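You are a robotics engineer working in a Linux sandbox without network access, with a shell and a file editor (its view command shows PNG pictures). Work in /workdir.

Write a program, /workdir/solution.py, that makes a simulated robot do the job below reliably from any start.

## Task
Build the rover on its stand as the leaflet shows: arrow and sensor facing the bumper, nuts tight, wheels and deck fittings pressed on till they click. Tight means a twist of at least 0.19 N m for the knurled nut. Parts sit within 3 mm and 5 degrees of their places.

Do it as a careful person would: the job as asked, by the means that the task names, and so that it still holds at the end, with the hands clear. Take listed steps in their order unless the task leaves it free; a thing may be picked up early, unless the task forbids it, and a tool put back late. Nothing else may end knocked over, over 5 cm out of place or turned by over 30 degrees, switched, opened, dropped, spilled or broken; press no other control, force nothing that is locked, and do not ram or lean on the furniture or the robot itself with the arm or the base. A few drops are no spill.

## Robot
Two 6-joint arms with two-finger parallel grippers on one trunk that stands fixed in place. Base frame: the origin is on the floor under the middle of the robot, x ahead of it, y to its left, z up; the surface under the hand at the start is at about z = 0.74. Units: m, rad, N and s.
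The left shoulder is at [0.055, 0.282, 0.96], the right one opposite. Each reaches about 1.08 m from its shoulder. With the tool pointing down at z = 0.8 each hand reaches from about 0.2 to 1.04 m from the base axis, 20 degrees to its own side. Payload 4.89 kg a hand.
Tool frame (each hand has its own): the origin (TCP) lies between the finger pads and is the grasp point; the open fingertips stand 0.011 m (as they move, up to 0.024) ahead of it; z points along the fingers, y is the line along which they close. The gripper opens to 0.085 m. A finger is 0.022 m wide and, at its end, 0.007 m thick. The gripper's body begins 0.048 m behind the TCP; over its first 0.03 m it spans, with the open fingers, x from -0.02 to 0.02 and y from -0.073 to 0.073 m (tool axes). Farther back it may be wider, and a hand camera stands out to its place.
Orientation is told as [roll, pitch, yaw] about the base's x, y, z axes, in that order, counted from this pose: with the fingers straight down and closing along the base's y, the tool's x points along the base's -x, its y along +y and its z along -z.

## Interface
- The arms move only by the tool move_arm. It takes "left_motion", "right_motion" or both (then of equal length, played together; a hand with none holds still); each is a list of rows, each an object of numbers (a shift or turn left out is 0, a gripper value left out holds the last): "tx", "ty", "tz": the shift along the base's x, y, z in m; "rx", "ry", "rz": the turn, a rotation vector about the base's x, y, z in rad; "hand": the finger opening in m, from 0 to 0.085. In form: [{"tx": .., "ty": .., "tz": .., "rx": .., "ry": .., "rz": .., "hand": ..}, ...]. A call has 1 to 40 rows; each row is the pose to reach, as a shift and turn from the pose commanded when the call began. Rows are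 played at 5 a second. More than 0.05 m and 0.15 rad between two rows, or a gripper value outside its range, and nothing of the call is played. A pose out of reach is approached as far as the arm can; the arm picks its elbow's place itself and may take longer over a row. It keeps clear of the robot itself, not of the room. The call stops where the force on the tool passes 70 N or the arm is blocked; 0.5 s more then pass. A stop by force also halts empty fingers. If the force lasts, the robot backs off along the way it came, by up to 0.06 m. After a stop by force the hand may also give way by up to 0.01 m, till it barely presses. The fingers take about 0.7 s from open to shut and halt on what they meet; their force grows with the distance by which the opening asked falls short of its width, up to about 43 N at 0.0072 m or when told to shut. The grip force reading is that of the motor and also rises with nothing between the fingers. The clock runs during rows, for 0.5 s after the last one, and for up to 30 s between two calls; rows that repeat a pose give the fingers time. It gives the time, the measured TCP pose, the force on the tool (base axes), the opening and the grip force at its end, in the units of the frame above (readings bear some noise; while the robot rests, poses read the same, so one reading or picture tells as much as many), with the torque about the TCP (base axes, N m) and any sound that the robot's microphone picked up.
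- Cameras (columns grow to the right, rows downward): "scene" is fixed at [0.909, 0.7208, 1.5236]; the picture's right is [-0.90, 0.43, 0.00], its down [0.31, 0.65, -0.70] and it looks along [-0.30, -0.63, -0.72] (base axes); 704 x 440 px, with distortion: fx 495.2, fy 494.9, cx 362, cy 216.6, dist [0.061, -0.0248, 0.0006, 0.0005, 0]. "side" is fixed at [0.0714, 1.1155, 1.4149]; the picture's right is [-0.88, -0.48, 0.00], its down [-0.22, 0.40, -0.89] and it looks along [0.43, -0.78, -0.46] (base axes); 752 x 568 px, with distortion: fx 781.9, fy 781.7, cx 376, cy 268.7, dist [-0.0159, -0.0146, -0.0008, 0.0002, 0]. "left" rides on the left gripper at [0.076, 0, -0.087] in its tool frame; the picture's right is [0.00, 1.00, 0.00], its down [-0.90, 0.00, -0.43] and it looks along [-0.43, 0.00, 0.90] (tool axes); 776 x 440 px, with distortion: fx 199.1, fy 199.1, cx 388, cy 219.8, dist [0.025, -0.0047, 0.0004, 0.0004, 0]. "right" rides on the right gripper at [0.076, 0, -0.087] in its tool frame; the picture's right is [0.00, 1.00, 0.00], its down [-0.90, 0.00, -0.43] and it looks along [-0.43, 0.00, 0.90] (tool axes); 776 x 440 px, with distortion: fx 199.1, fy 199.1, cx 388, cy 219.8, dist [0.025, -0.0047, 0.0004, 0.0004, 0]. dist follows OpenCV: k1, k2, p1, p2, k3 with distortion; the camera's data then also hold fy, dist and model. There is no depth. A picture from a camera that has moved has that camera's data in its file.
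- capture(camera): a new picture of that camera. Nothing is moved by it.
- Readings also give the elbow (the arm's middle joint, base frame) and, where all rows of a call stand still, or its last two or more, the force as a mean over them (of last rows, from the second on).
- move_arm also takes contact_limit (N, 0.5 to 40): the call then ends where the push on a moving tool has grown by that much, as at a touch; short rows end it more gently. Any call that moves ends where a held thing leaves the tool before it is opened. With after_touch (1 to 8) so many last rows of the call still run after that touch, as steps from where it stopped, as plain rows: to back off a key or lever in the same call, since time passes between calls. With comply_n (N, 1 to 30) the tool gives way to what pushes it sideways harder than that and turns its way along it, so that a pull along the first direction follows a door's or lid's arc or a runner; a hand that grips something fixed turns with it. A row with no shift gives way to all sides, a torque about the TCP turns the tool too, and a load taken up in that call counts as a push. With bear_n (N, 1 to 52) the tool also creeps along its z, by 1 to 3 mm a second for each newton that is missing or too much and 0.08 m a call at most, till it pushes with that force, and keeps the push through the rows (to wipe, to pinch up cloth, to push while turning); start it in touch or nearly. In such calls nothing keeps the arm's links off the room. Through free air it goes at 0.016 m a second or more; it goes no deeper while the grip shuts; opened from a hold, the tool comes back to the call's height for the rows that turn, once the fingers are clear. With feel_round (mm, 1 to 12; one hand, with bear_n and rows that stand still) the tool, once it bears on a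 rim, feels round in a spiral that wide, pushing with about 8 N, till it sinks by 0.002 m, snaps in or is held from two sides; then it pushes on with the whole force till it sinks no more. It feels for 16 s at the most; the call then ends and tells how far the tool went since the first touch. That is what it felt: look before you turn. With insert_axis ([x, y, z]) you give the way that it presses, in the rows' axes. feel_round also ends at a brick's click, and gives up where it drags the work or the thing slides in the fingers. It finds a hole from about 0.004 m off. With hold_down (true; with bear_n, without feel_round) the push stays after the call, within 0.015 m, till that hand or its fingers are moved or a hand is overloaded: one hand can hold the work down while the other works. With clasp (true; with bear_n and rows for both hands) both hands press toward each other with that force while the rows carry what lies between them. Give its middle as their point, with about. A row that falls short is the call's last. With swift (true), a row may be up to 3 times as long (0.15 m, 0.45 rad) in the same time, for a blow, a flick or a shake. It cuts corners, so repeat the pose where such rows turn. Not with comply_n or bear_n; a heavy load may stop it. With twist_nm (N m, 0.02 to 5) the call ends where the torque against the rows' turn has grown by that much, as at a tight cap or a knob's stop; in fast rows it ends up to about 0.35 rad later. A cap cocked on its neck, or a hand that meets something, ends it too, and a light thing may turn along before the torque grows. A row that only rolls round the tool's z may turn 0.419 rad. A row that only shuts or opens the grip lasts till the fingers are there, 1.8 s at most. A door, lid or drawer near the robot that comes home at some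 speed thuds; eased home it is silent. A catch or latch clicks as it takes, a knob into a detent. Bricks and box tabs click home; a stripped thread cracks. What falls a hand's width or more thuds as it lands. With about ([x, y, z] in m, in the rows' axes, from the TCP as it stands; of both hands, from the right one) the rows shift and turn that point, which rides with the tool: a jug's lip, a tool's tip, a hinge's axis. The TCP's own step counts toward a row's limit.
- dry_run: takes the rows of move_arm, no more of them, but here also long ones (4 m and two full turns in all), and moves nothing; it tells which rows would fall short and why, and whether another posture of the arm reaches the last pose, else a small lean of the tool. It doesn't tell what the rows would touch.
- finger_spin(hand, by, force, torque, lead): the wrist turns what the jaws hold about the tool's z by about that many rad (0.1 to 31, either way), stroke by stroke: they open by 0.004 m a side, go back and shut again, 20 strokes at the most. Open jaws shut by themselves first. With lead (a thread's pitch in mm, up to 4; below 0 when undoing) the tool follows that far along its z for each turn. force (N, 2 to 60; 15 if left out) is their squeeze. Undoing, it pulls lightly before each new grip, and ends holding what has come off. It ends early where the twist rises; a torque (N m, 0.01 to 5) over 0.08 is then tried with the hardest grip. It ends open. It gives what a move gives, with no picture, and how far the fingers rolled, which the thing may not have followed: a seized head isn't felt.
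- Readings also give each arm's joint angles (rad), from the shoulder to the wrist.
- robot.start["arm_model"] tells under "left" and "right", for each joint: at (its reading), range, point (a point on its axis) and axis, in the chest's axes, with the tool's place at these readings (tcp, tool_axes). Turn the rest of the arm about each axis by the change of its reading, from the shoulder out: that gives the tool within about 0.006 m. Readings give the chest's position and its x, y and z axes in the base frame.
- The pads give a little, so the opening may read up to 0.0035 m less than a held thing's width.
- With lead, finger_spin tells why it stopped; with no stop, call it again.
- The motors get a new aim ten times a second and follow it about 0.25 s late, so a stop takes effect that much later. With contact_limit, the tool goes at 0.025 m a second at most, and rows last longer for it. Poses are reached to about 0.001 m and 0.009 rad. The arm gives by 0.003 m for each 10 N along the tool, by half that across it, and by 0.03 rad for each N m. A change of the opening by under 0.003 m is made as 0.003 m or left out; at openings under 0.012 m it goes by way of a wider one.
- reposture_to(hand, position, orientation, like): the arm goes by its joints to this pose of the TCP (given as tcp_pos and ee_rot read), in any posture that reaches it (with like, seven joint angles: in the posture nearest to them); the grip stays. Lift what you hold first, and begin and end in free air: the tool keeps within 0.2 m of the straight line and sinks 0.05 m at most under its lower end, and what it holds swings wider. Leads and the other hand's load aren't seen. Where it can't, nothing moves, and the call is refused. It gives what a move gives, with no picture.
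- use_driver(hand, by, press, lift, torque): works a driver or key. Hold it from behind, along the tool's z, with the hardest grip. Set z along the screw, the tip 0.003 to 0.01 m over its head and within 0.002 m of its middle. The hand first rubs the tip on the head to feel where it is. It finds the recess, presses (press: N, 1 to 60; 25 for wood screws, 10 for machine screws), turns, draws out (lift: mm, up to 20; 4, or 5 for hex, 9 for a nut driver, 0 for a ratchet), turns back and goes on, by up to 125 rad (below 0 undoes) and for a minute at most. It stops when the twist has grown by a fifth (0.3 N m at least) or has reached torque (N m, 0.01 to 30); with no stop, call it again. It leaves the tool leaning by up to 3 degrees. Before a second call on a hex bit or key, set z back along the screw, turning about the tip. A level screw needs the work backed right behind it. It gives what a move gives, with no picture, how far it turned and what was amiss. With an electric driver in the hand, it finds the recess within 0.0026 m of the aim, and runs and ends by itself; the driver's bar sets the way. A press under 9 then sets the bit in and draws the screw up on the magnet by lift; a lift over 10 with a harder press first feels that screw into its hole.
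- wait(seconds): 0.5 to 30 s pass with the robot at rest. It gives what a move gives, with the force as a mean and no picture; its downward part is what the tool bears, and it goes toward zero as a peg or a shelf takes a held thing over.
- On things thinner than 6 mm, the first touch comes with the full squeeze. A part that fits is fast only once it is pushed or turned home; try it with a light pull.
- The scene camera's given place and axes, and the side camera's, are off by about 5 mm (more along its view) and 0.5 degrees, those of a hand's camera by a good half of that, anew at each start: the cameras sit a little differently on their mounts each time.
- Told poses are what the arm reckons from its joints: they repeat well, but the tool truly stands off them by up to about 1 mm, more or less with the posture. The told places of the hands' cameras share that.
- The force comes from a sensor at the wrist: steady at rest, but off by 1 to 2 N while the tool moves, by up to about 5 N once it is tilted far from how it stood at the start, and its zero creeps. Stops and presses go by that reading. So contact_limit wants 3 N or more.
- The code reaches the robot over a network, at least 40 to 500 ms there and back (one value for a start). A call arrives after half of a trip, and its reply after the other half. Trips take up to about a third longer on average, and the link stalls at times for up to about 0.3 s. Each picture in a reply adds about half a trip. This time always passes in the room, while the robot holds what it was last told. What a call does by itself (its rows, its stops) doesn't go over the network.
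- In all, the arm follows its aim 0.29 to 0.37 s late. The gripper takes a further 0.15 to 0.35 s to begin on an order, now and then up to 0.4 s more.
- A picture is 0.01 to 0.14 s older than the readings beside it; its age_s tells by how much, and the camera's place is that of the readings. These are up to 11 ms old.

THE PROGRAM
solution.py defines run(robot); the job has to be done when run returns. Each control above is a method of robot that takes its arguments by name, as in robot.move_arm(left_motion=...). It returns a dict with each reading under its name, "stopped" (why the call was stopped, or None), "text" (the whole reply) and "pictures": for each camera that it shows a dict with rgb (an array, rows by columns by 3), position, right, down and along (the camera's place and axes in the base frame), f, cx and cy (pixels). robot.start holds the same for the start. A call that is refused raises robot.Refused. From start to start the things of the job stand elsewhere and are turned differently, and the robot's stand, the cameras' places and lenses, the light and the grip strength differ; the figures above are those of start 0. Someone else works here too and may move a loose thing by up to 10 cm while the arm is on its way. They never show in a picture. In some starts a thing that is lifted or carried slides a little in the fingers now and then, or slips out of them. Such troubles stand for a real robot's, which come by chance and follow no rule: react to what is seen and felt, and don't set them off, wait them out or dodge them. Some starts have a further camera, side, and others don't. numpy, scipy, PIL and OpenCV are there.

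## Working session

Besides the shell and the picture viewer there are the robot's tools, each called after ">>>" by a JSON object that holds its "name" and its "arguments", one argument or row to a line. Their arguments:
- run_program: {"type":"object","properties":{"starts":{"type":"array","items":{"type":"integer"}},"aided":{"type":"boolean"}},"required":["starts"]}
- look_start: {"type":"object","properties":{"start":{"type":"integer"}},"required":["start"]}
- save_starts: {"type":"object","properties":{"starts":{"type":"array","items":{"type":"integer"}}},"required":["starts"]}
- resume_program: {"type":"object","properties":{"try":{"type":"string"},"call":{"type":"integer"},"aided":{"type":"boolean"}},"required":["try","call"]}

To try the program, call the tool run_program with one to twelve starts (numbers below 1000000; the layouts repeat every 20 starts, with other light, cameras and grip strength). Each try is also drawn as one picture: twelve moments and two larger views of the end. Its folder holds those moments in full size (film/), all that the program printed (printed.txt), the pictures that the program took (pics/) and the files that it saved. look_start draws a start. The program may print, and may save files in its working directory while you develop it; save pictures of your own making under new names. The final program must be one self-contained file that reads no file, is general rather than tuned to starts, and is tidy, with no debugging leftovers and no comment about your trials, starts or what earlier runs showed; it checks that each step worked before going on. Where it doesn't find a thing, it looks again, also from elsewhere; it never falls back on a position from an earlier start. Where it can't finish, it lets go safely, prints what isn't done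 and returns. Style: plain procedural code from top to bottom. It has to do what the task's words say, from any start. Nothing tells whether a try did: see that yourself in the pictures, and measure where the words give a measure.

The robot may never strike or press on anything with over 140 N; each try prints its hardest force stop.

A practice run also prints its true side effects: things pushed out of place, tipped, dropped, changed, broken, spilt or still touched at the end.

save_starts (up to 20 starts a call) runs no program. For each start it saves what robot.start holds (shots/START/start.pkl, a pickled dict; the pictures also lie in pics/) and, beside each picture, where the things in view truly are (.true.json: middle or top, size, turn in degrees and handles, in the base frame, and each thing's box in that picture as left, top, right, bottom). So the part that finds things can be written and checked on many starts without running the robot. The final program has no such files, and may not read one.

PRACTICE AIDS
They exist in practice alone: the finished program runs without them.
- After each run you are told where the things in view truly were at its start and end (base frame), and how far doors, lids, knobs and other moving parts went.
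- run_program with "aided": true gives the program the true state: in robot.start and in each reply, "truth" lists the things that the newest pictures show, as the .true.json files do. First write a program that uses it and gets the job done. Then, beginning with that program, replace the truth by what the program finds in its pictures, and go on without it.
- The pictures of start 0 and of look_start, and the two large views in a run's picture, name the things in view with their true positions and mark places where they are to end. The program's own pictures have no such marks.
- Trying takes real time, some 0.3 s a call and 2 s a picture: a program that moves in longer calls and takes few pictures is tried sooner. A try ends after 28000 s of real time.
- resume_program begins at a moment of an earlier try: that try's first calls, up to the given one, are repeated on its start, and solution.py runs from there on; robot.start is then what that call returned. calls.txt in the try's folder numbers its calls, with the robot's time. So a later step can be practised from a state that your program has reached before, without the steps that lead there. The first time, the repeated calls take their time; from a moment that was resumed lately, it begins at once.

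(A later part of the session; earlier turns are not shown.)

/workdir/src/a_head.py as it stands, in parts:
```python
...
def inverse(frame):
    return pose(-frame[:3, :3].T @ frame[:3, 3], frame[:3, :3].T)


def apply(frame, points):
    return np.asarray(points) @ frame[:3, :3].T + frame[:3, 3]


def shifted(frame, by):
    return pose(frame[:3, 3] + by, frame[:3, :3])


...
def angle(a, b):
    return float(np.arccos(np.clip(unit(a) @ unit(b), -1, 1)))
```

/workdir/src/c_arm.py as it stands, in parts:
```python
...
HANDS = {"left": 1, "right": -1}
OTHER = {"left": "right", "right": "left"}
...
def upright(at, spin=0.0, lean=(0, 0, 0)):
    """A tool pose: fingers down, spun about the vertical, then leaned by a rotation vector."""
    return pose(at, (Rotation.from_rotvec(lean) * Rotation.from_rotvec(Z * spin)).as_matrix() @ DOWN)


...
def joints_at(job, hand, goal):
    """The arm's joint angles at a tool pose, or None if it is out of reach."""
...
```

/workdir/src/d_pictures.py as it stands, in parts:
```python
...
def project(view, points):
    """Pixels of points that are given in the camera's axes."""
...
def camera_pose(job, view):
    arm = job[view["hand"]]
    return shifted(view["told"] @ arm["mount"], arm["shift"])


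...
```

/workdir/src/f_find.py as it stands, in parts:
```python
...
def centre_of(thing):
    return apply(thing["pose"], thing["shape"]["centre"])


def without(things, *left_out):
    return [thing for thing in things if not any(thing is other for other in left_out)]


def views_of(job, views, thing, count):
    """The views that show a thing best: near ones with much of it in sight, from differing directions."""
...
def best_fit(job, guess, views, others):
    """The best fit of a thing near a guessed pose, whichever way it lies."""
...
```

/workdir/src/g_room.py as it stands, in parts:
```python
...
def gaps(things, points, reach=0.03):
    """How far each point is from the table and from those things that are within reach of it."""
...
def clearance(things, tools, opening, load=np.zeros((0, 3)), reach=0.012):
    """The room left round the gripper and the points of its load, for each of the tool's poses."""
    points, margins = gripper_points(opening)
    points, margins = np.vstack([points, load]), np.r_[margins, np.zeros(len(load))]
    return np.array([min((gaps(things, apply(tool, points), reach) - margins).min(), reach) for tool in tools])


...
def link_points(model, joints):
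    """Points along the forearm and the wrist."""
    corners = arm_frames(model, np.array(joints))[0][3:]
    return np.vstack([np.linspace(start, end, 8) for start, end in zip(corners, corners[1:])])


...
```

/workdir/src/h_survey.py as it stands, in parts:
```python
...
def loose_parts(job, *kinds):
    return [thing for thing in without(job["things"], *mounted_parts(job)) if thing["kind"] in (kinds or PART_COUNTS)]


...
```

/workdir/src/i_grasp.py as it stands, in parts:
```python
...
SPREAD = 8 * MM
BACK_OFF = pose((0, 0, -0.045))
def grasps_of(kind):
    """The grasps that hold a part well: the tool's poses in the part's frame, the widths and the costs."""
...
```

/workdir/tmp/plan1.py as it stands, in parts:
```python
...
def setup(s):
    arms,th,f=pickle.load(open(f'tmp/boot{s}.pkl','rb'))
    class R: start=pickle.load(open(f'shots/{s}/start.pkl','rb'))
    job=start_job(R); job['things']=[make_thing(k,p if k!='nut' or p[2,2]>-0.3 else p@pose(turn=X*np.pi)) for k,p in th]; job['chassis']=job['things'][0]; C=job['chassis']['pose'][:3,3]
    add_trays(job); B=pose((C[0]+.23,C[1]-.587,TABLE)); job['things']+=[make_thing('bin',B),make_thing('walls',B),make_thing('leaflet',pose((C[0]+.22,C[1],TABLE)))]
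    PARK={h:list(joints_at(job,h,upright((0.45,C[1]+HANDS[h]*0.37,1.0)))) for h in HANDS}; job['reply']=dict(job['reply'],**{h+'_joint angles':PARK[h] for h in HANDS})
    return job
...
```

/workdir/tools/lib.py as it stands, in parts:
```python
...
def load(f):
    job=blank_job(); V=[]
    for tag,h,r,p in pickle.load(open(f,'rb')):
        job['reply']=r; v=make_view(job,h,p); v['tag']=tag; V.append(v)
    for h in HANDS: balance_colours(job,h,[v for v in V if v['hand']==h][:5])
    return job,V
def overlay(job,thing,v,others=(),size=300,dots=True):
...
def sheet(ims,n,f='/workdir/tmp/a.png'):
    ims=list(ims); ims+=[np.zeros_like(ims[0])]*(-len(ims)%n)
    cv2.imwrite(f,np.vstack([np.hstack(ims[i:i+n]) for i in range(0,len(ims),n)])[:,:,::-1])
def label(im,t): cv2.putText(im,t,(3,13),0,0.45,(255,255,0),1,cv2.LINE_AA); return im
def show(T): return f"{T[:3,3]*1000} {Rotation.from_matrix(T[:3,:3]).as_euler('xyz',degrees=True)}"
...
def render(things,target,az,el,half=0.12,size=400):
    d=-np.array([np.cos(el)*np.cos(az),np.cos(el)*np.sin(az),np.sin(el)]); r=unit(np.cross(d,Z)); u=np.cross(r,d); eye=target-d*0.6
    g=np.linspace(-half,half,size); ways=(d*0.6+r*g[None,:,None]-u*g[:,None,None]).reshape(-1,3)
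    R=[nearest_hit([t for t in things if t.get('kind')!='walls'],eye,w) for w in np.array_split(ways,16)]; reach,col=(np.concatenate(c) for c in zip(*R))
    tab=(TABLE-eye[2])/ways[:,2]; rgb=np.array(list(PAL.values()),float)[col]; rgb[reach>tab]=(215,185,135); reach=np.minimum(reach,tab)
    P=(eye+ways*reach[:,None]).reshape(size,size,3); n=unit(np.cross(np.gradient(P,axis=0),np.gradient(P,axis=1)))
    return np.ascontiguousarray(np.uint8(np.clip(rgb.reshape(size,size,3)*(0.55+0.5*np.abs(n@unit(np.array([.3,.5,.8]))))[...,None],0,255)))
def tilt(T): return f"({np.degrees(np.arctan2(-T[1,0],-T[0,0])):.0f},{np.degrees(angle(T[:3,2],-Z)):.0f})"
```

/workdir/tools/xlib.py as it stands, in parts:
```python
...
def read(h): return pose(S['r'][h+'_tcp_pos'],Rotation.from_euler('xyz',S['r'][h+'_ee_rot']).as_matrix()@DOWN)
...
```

```bash
cd /workdir; cat > tmp/plan2.py <<'E'
__name__='x'; exec(open('/workdir/tmp/plan1.py').read())
def why(job,hand,tool):
    m=job[hand]['model']; j=joints_at(job,hand,tool)
    if j is None: return 'noIK'
    L=link_points(m,j); O=link_points(job[OTHER[hand]]['model'],job['reply'][OTHER[hand]+'_joint angles'])
    return f"{gaps(job['things'],L,0.08).min()*1000:.0f}/{np.linalg.norm(L[:,None]-O,axis=2).min()*1000:.0f} {j[[3,5,6]]}"
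for s in (13,14,12):
    job=setup(s); C=job['chassis']['pose'][:3,3]; print(s,C, job['right']['model']['range'].T)
    for dz in (0.063,0.14): print('nut',why(job,'right',upright(C+(0.078,0,dz))))
    for lean in (0.5,0.8):
        for spin in (0,np.pi-0.01):
            T=upright(C+(-0.04+0.02*np.sin(lean),0,0.088+0.02*np.cos(lean)),spin,Y*lean)
            for h in HANDS: print(h,lean,round(spin),why(job,h,T),'|',why(job,h,shifted(T@BACK_OFF,Z*0.03)))
E
python3 tmp/plan2.py
```

```text
13 [0.75 0.09 0.76] [[-2.97 -1.66  0.    0.03 -1.15 -2.97 -3.05]
 [ 2.97  1.95  0.    2.86  4.76  2.97  3.05]]
nut noIK
nut noIK
left 0.5 0 255/493 [0.73 1.46 0.21] | 324/509 [0.41 1.46 0.21]
right 0.5 0 noIK | noIK
left 0.5 3 255/493 [ 0.73  1.46 -2.94] | 324/509 [ 0.41  1.46 -2.94]
right 0.5 3 noIK | noIK
left 0.8 0 noIK | noIK
right 0.8 0 noIK | noIK
left 0.8 3 noIK | noIK
right 0.8 3 noIK | noIK
14 [0.65 0.14 0.77] [[-2.97 -1.66  0.    0.03 -1.15 -2.97 -3.05]
 [ 2.97  1.95  0.    2.86  4.76  2.97  3.05]]
nut 230/469 [0.69 1.57 0.54]
nut 307/461 [0.58 1.57 0.54]
left 0.5 0 256/436 [1.29 1.47 0.18] | 325/448 [1.11 1.47 0.18]
right 0.5 0 255/459 [0.48 1.32 0.48] | noIK
left 0.5 3 255/436 [ 1.29  1.47 -2.97] | 325/448 [ 1.11  1.47 -2.97]
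right 0.5 3 255/459 [ 0.48  1.32 -2.65] | noIK
left 0.8 0 226/475 [0.97 1.43 0.13] | 287/489 [0.71 1.44 0.13]
right 0.8 0 noIK | noIK
left 0.8 3 noIK | noIK
right 0.8 3 noIK | noIK
12 [0.65 0.04 0.76] [[-2.97 -1.66  0.    0.03 -1.15 -2.97 -3.05]
 [ 2.97  1.95  0.    2.86  4.76  2.97  3.05]]
nut 230/458 [1.05 1.57 0.44]
nut 307/453 [0.97 1.57 0.44]
left 0.5 0 255/448 [1.11 1.41 0.3 ] | 324/455 [0.91 1.41 0.29]
right 0.5 0 255/453 [0.9  1.37 0.38] | 324/456 [0.67 1.37 0.37]
left 0.5 3 255/448 [ 1.11  1.41 -2.85] | 324/455 [ 0.91  1.41 -2.86]
right 0.5 3 255/454 [ 0.9   1.37 -2.75] | 324/456 [ 0.67  1.37 -2.76]
left 0.8 0 226/483 [0.74 1.35 0.22] | 280/494 [0.36 1.36 0.21]
right 0.8 0 226/486 [0.42 1.29 0.29] | noIK
left 0.8 3 226/483 [ 0.74  1.35 -2.93] | 280/494 [ 0.36  1.36 -2.94]
right 0.8 3 226/486 [ 0.42  1.29 -2.84] | noIK
```

```bash
cd /workdir; cat > tmp/plan2.py <<'E'
__name__='x'; exec(open('/workdir/tmp/plan1.py').read())
ims=[]
for s,k in ((13,'beacon'),(17,'beacon'),(17,'sensor'),(12,'nut')):
    job=setup(s); p=[p for p in loose_parts(job,k)][-1 if k!='nut' else 0]; p=max(loose_parts(job,k),key=lambda p:p['pose'][0,3]); c=centre_of(p); print(s,k,show(p['pose']))
    ims.append(label(render(job['things'],c,np.pi,1.5,0.08,380),f'{s} {k}'))
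    jb,V=load(pickle.load(open(f'tmp/boot{s}.pkl','rb'))[2]); arms=pickle.load(open(f'tmp/boot{s}.pkl','rb'))[0]; jb['right'].update(mount=arms['right']['mount'])
    for v in views_of(jb,V,p,3):
        u=project(v,apply(inverse(camera_pose(jb,v)),c)); M=np.array([[3,0,190-3*u[0]],[0,3,190-3*u[1]]]); ims.append(cv2.warpAffine(v['lens']['rgb'],M,(380,380),flags=cv2.INTER_CUBIC)[::-1,::-1])
sheet(ims,4)
E
python3 tmp/plan2.py
```

```text
13 beacon [ 902.2  -353.67  748.89] [ 96.22 -72.06 104.63]
17 beacon [ 773.16 -232.59  756.31] [107.54 -85.77 -16.33]
17 sensor [ 795.06 -400.97  756.25] [ 82.99 -56.19 -35.83]
12 nut [ 844.24 -369.64  751.34] [ -34.1   -89.86 -146.75]
```

View /workdir/tmp/a.png

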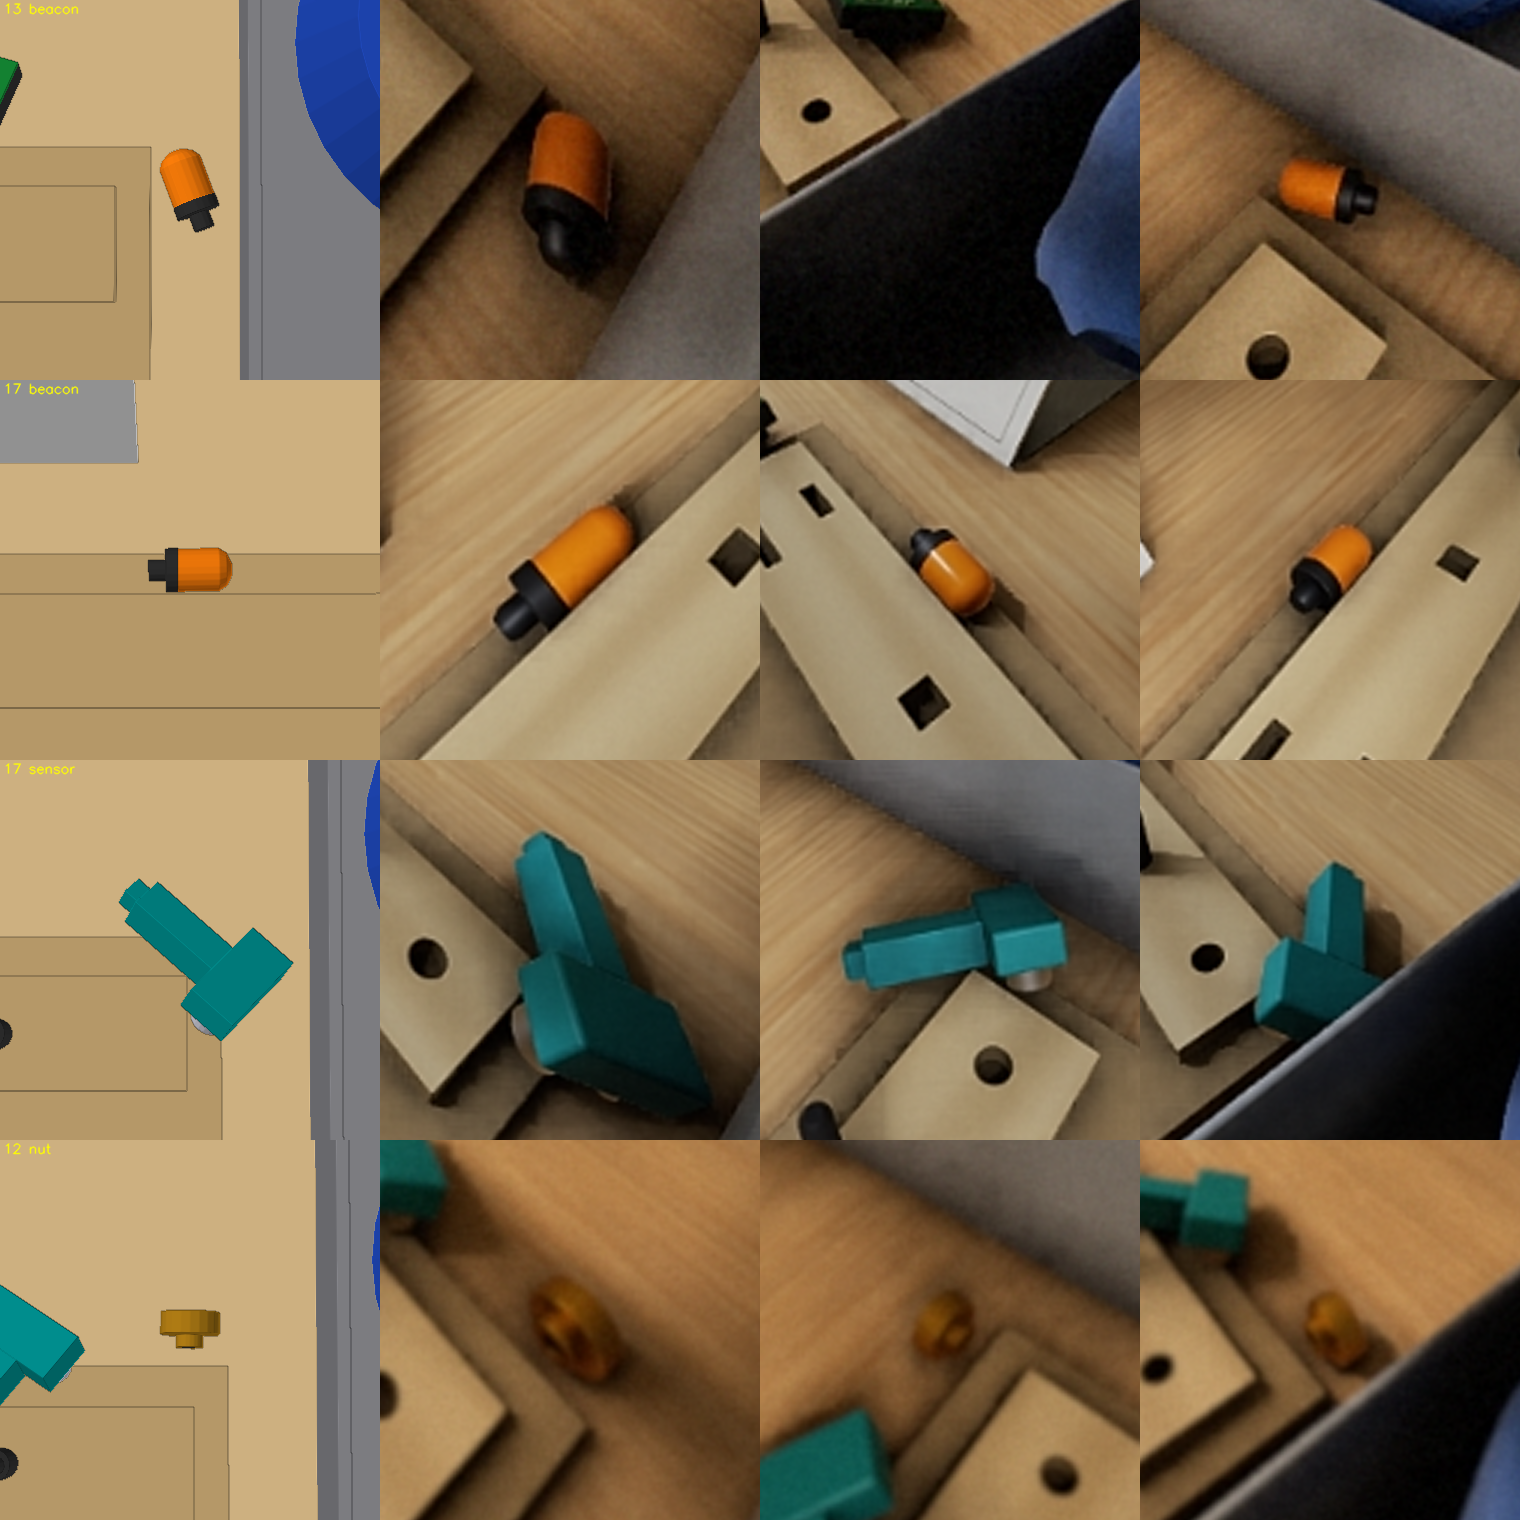

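```bash
cd /workdir; cat > tmp/plan2.py <<'E'
__name__='x'; exec(open('/workdir/tmp/plan1.py').read())
job=setup(17); p=loose_parts(job,'sensor')[0]; tools,widths,costs=grasps_of('sensor'); things=without(job['things'],p)
R=[]
for T,w,c in zip(tools,widths,costs):
    S=p['pose']@T
    if angle(S[:3,2],-Z)<1.1:
        per=[clearance([t] if t else [],[S],w+SPREAD)[0] for t in [None]+[t for t in things if t['kind'] in('bin','right tray','antenna')]]
        R.append((min(per),per,w,c,tilt(S),inverse(T)[:3,3]))
print([t['kind'] for t in things if t['kind'] in('bin','right tray','antenna')])
for r in sorted(R,key=lambda r:-r[0])[:12]: print(np.array(r[1])*1000,r[2],round(r[3],2),r[4],r[5]*1000)
jb,V=load('runs/011_start17/log.pkl'); arms=pickle.load(open('tmp/boot17.pkl','rb'))[0]; jb['right'].update(mount=arms['right']['mount'])
b=[t for t in things if t['kind']=='bin'][0]; print(show(b['pose'])); W=[v for v in V if v['hand']=='right']; b=best_fit(jb,b,W,[]); print(show(b['pose']),b['match'])
sheet([overlay(jb,b,v,size=600) for v in views_of(jb,W,b,3)]+[cv2.resize(v['lens']['rgb'][::-1,::-1][:,168:608],(600,600)) for v in [v for v in W if v['tag']=='range sensor']],3)
E
python3 tmp/plan2.py
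```

```text
['antenna', 'right tray', 'bin']
[0.71 0.71 0.71 0.71] 0.0155 0.47 (79,57) [-22.3    0.     1.66]
[0.43 0.43 0.43 0.43] 0.0155 0.5 (67,47) [-21.75   0.     8.96]
[0.43 0.43 0.43 0.43] 0.0155 0.5 (-113,47) [21.75  0.    8.96]
[-0.07 -0.07 -0.07 -0.07] 0.0155 0.45 (79,57) [-19.8    0.     3.16]
[ 0.58  0.58  0.58 -0.56] 0.0155 0.4 (67,47) [-24.25   0.     7.46]
[ 0.58  0.58  0.58 -0.56] 0.0155 0.4 (-113,47) [24.25  0.    7.46]
[-0.6 -0.6 -0.6 -0.6] 0.0155 0.42 (67,47) [-21.75   0.     7.46]
[-0.6 -0.6 -0.6 -0.6] 0.0155 0.42 (-113,47) [21.75  0.    7.46]
[-0.44 -0.44 -0.44 -0.69] 0.0155 0.32 (67,47) [-24.25   0.     5.96]
[-0.44 -0.44 -0.44 -0.69] 0.0155 0.32 (-113,47) [24.25  0.    5.96]
[-0.88 -0.88 -0.88 -0.88] 0.0155 0.37 (79,57) [-19.8    0.     1.66]
[-1.63 -1.63 -1.63 -1.63] 0.0155 0.34 (67,47) [-21.75   0.     5.96]
[ 831.07 -597.35  740.  ] [0. 0. 0.]
[ 832.01 -596.97  738.72] [ -0.01  -0.01 179.75] 0.6225971144356902
```

View /workdir/tmp/a.png

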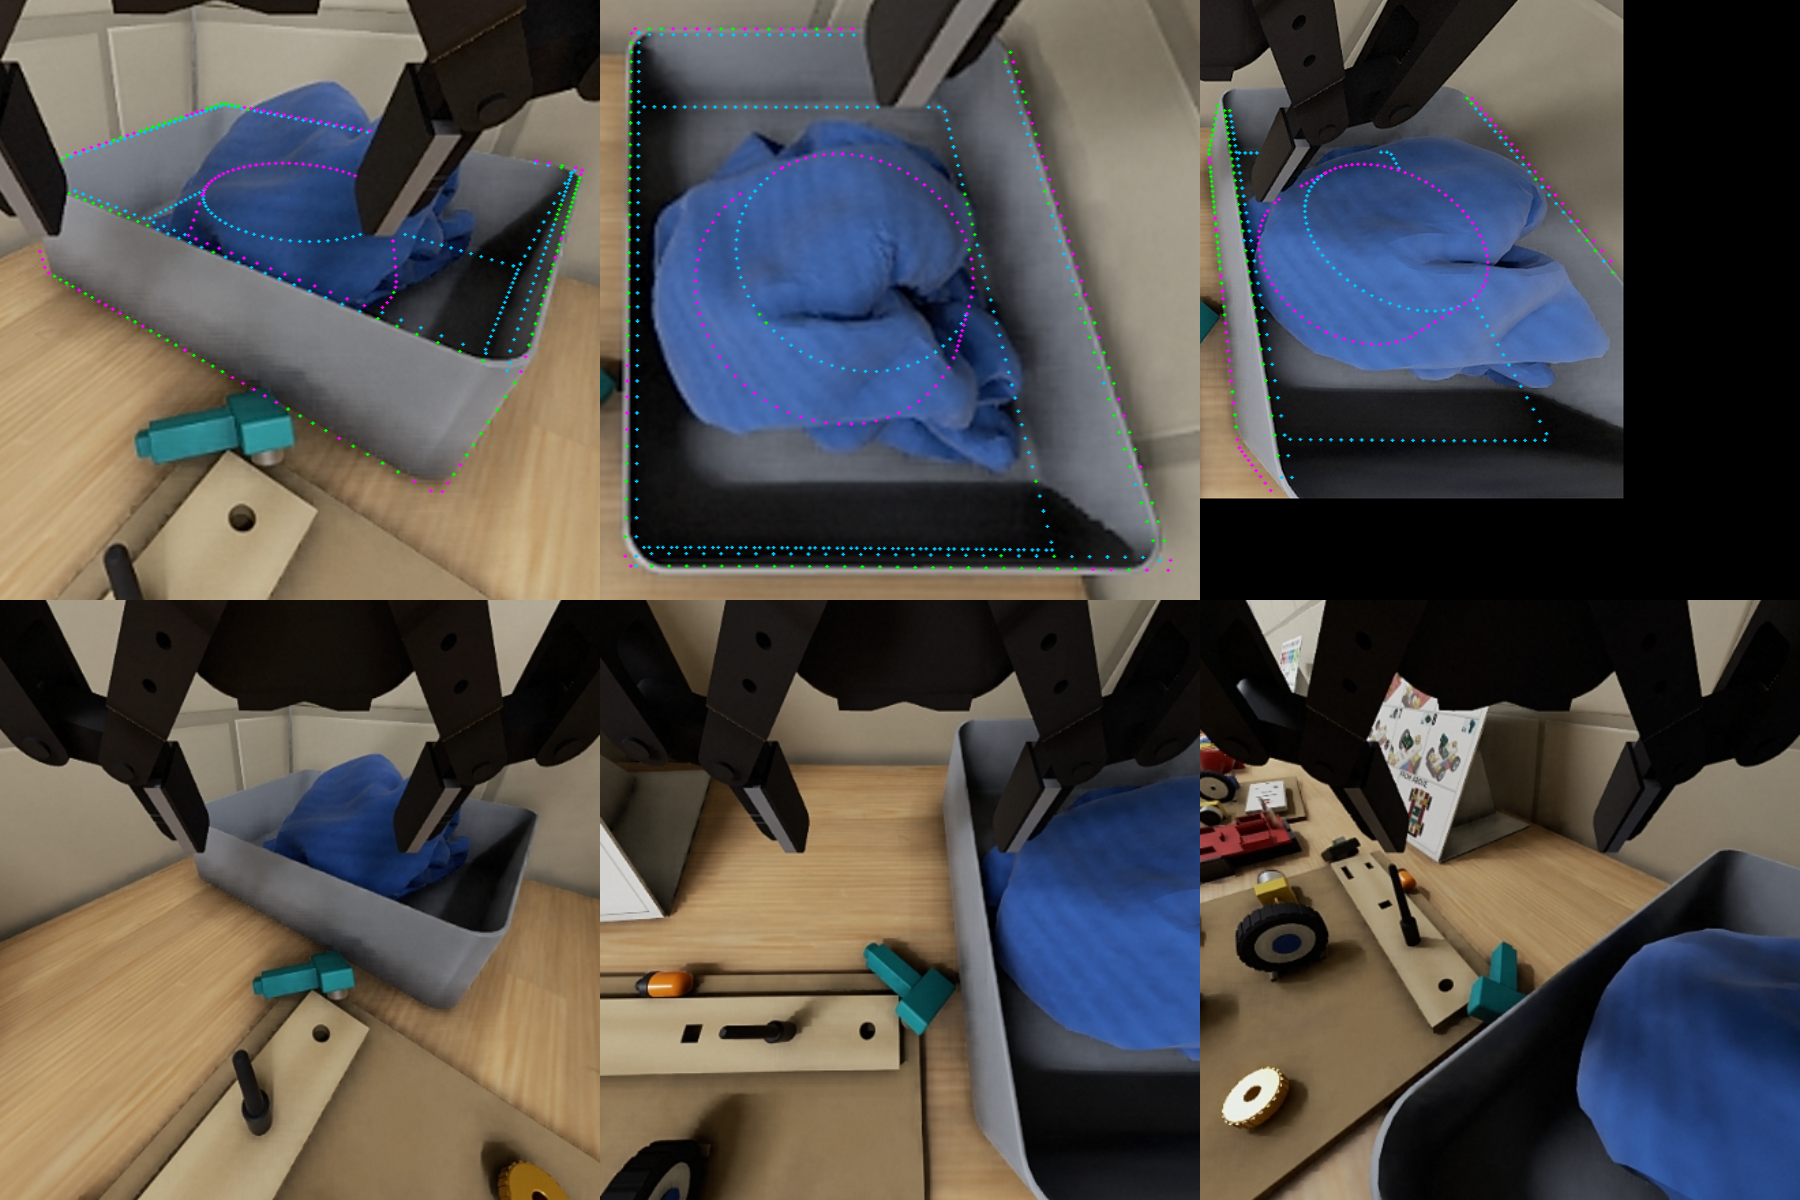

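```bash
cd /workdir; ls; wc -l src/* dev/* tools/*
```

```text
__pycache__
dev
pics
runs
shots
solution.py
src
start0
tmp
tools
    81 src/a_head.py
   226 src/b_shapes.py
   141 src/c_arm.py
    76 src/d_pictures.py
   126 src/e_fit.py
   211 src/f_find.py
   156 src/g_room.py
   177 src/h_survey.py
   134 src/i_grasp.py
   180 src/j_handle.py
   151 src/z_run.py
   111 dev/debug.py
    19 tools/ba.py
     6 tools/build.sh
   127 tools/fit0.py
    27 tools/geo.py
    40 tools/lib.py
    12 tools/truth.py
     1 tools/x.sh
    39 tools/xlib.py
  2041 total
```

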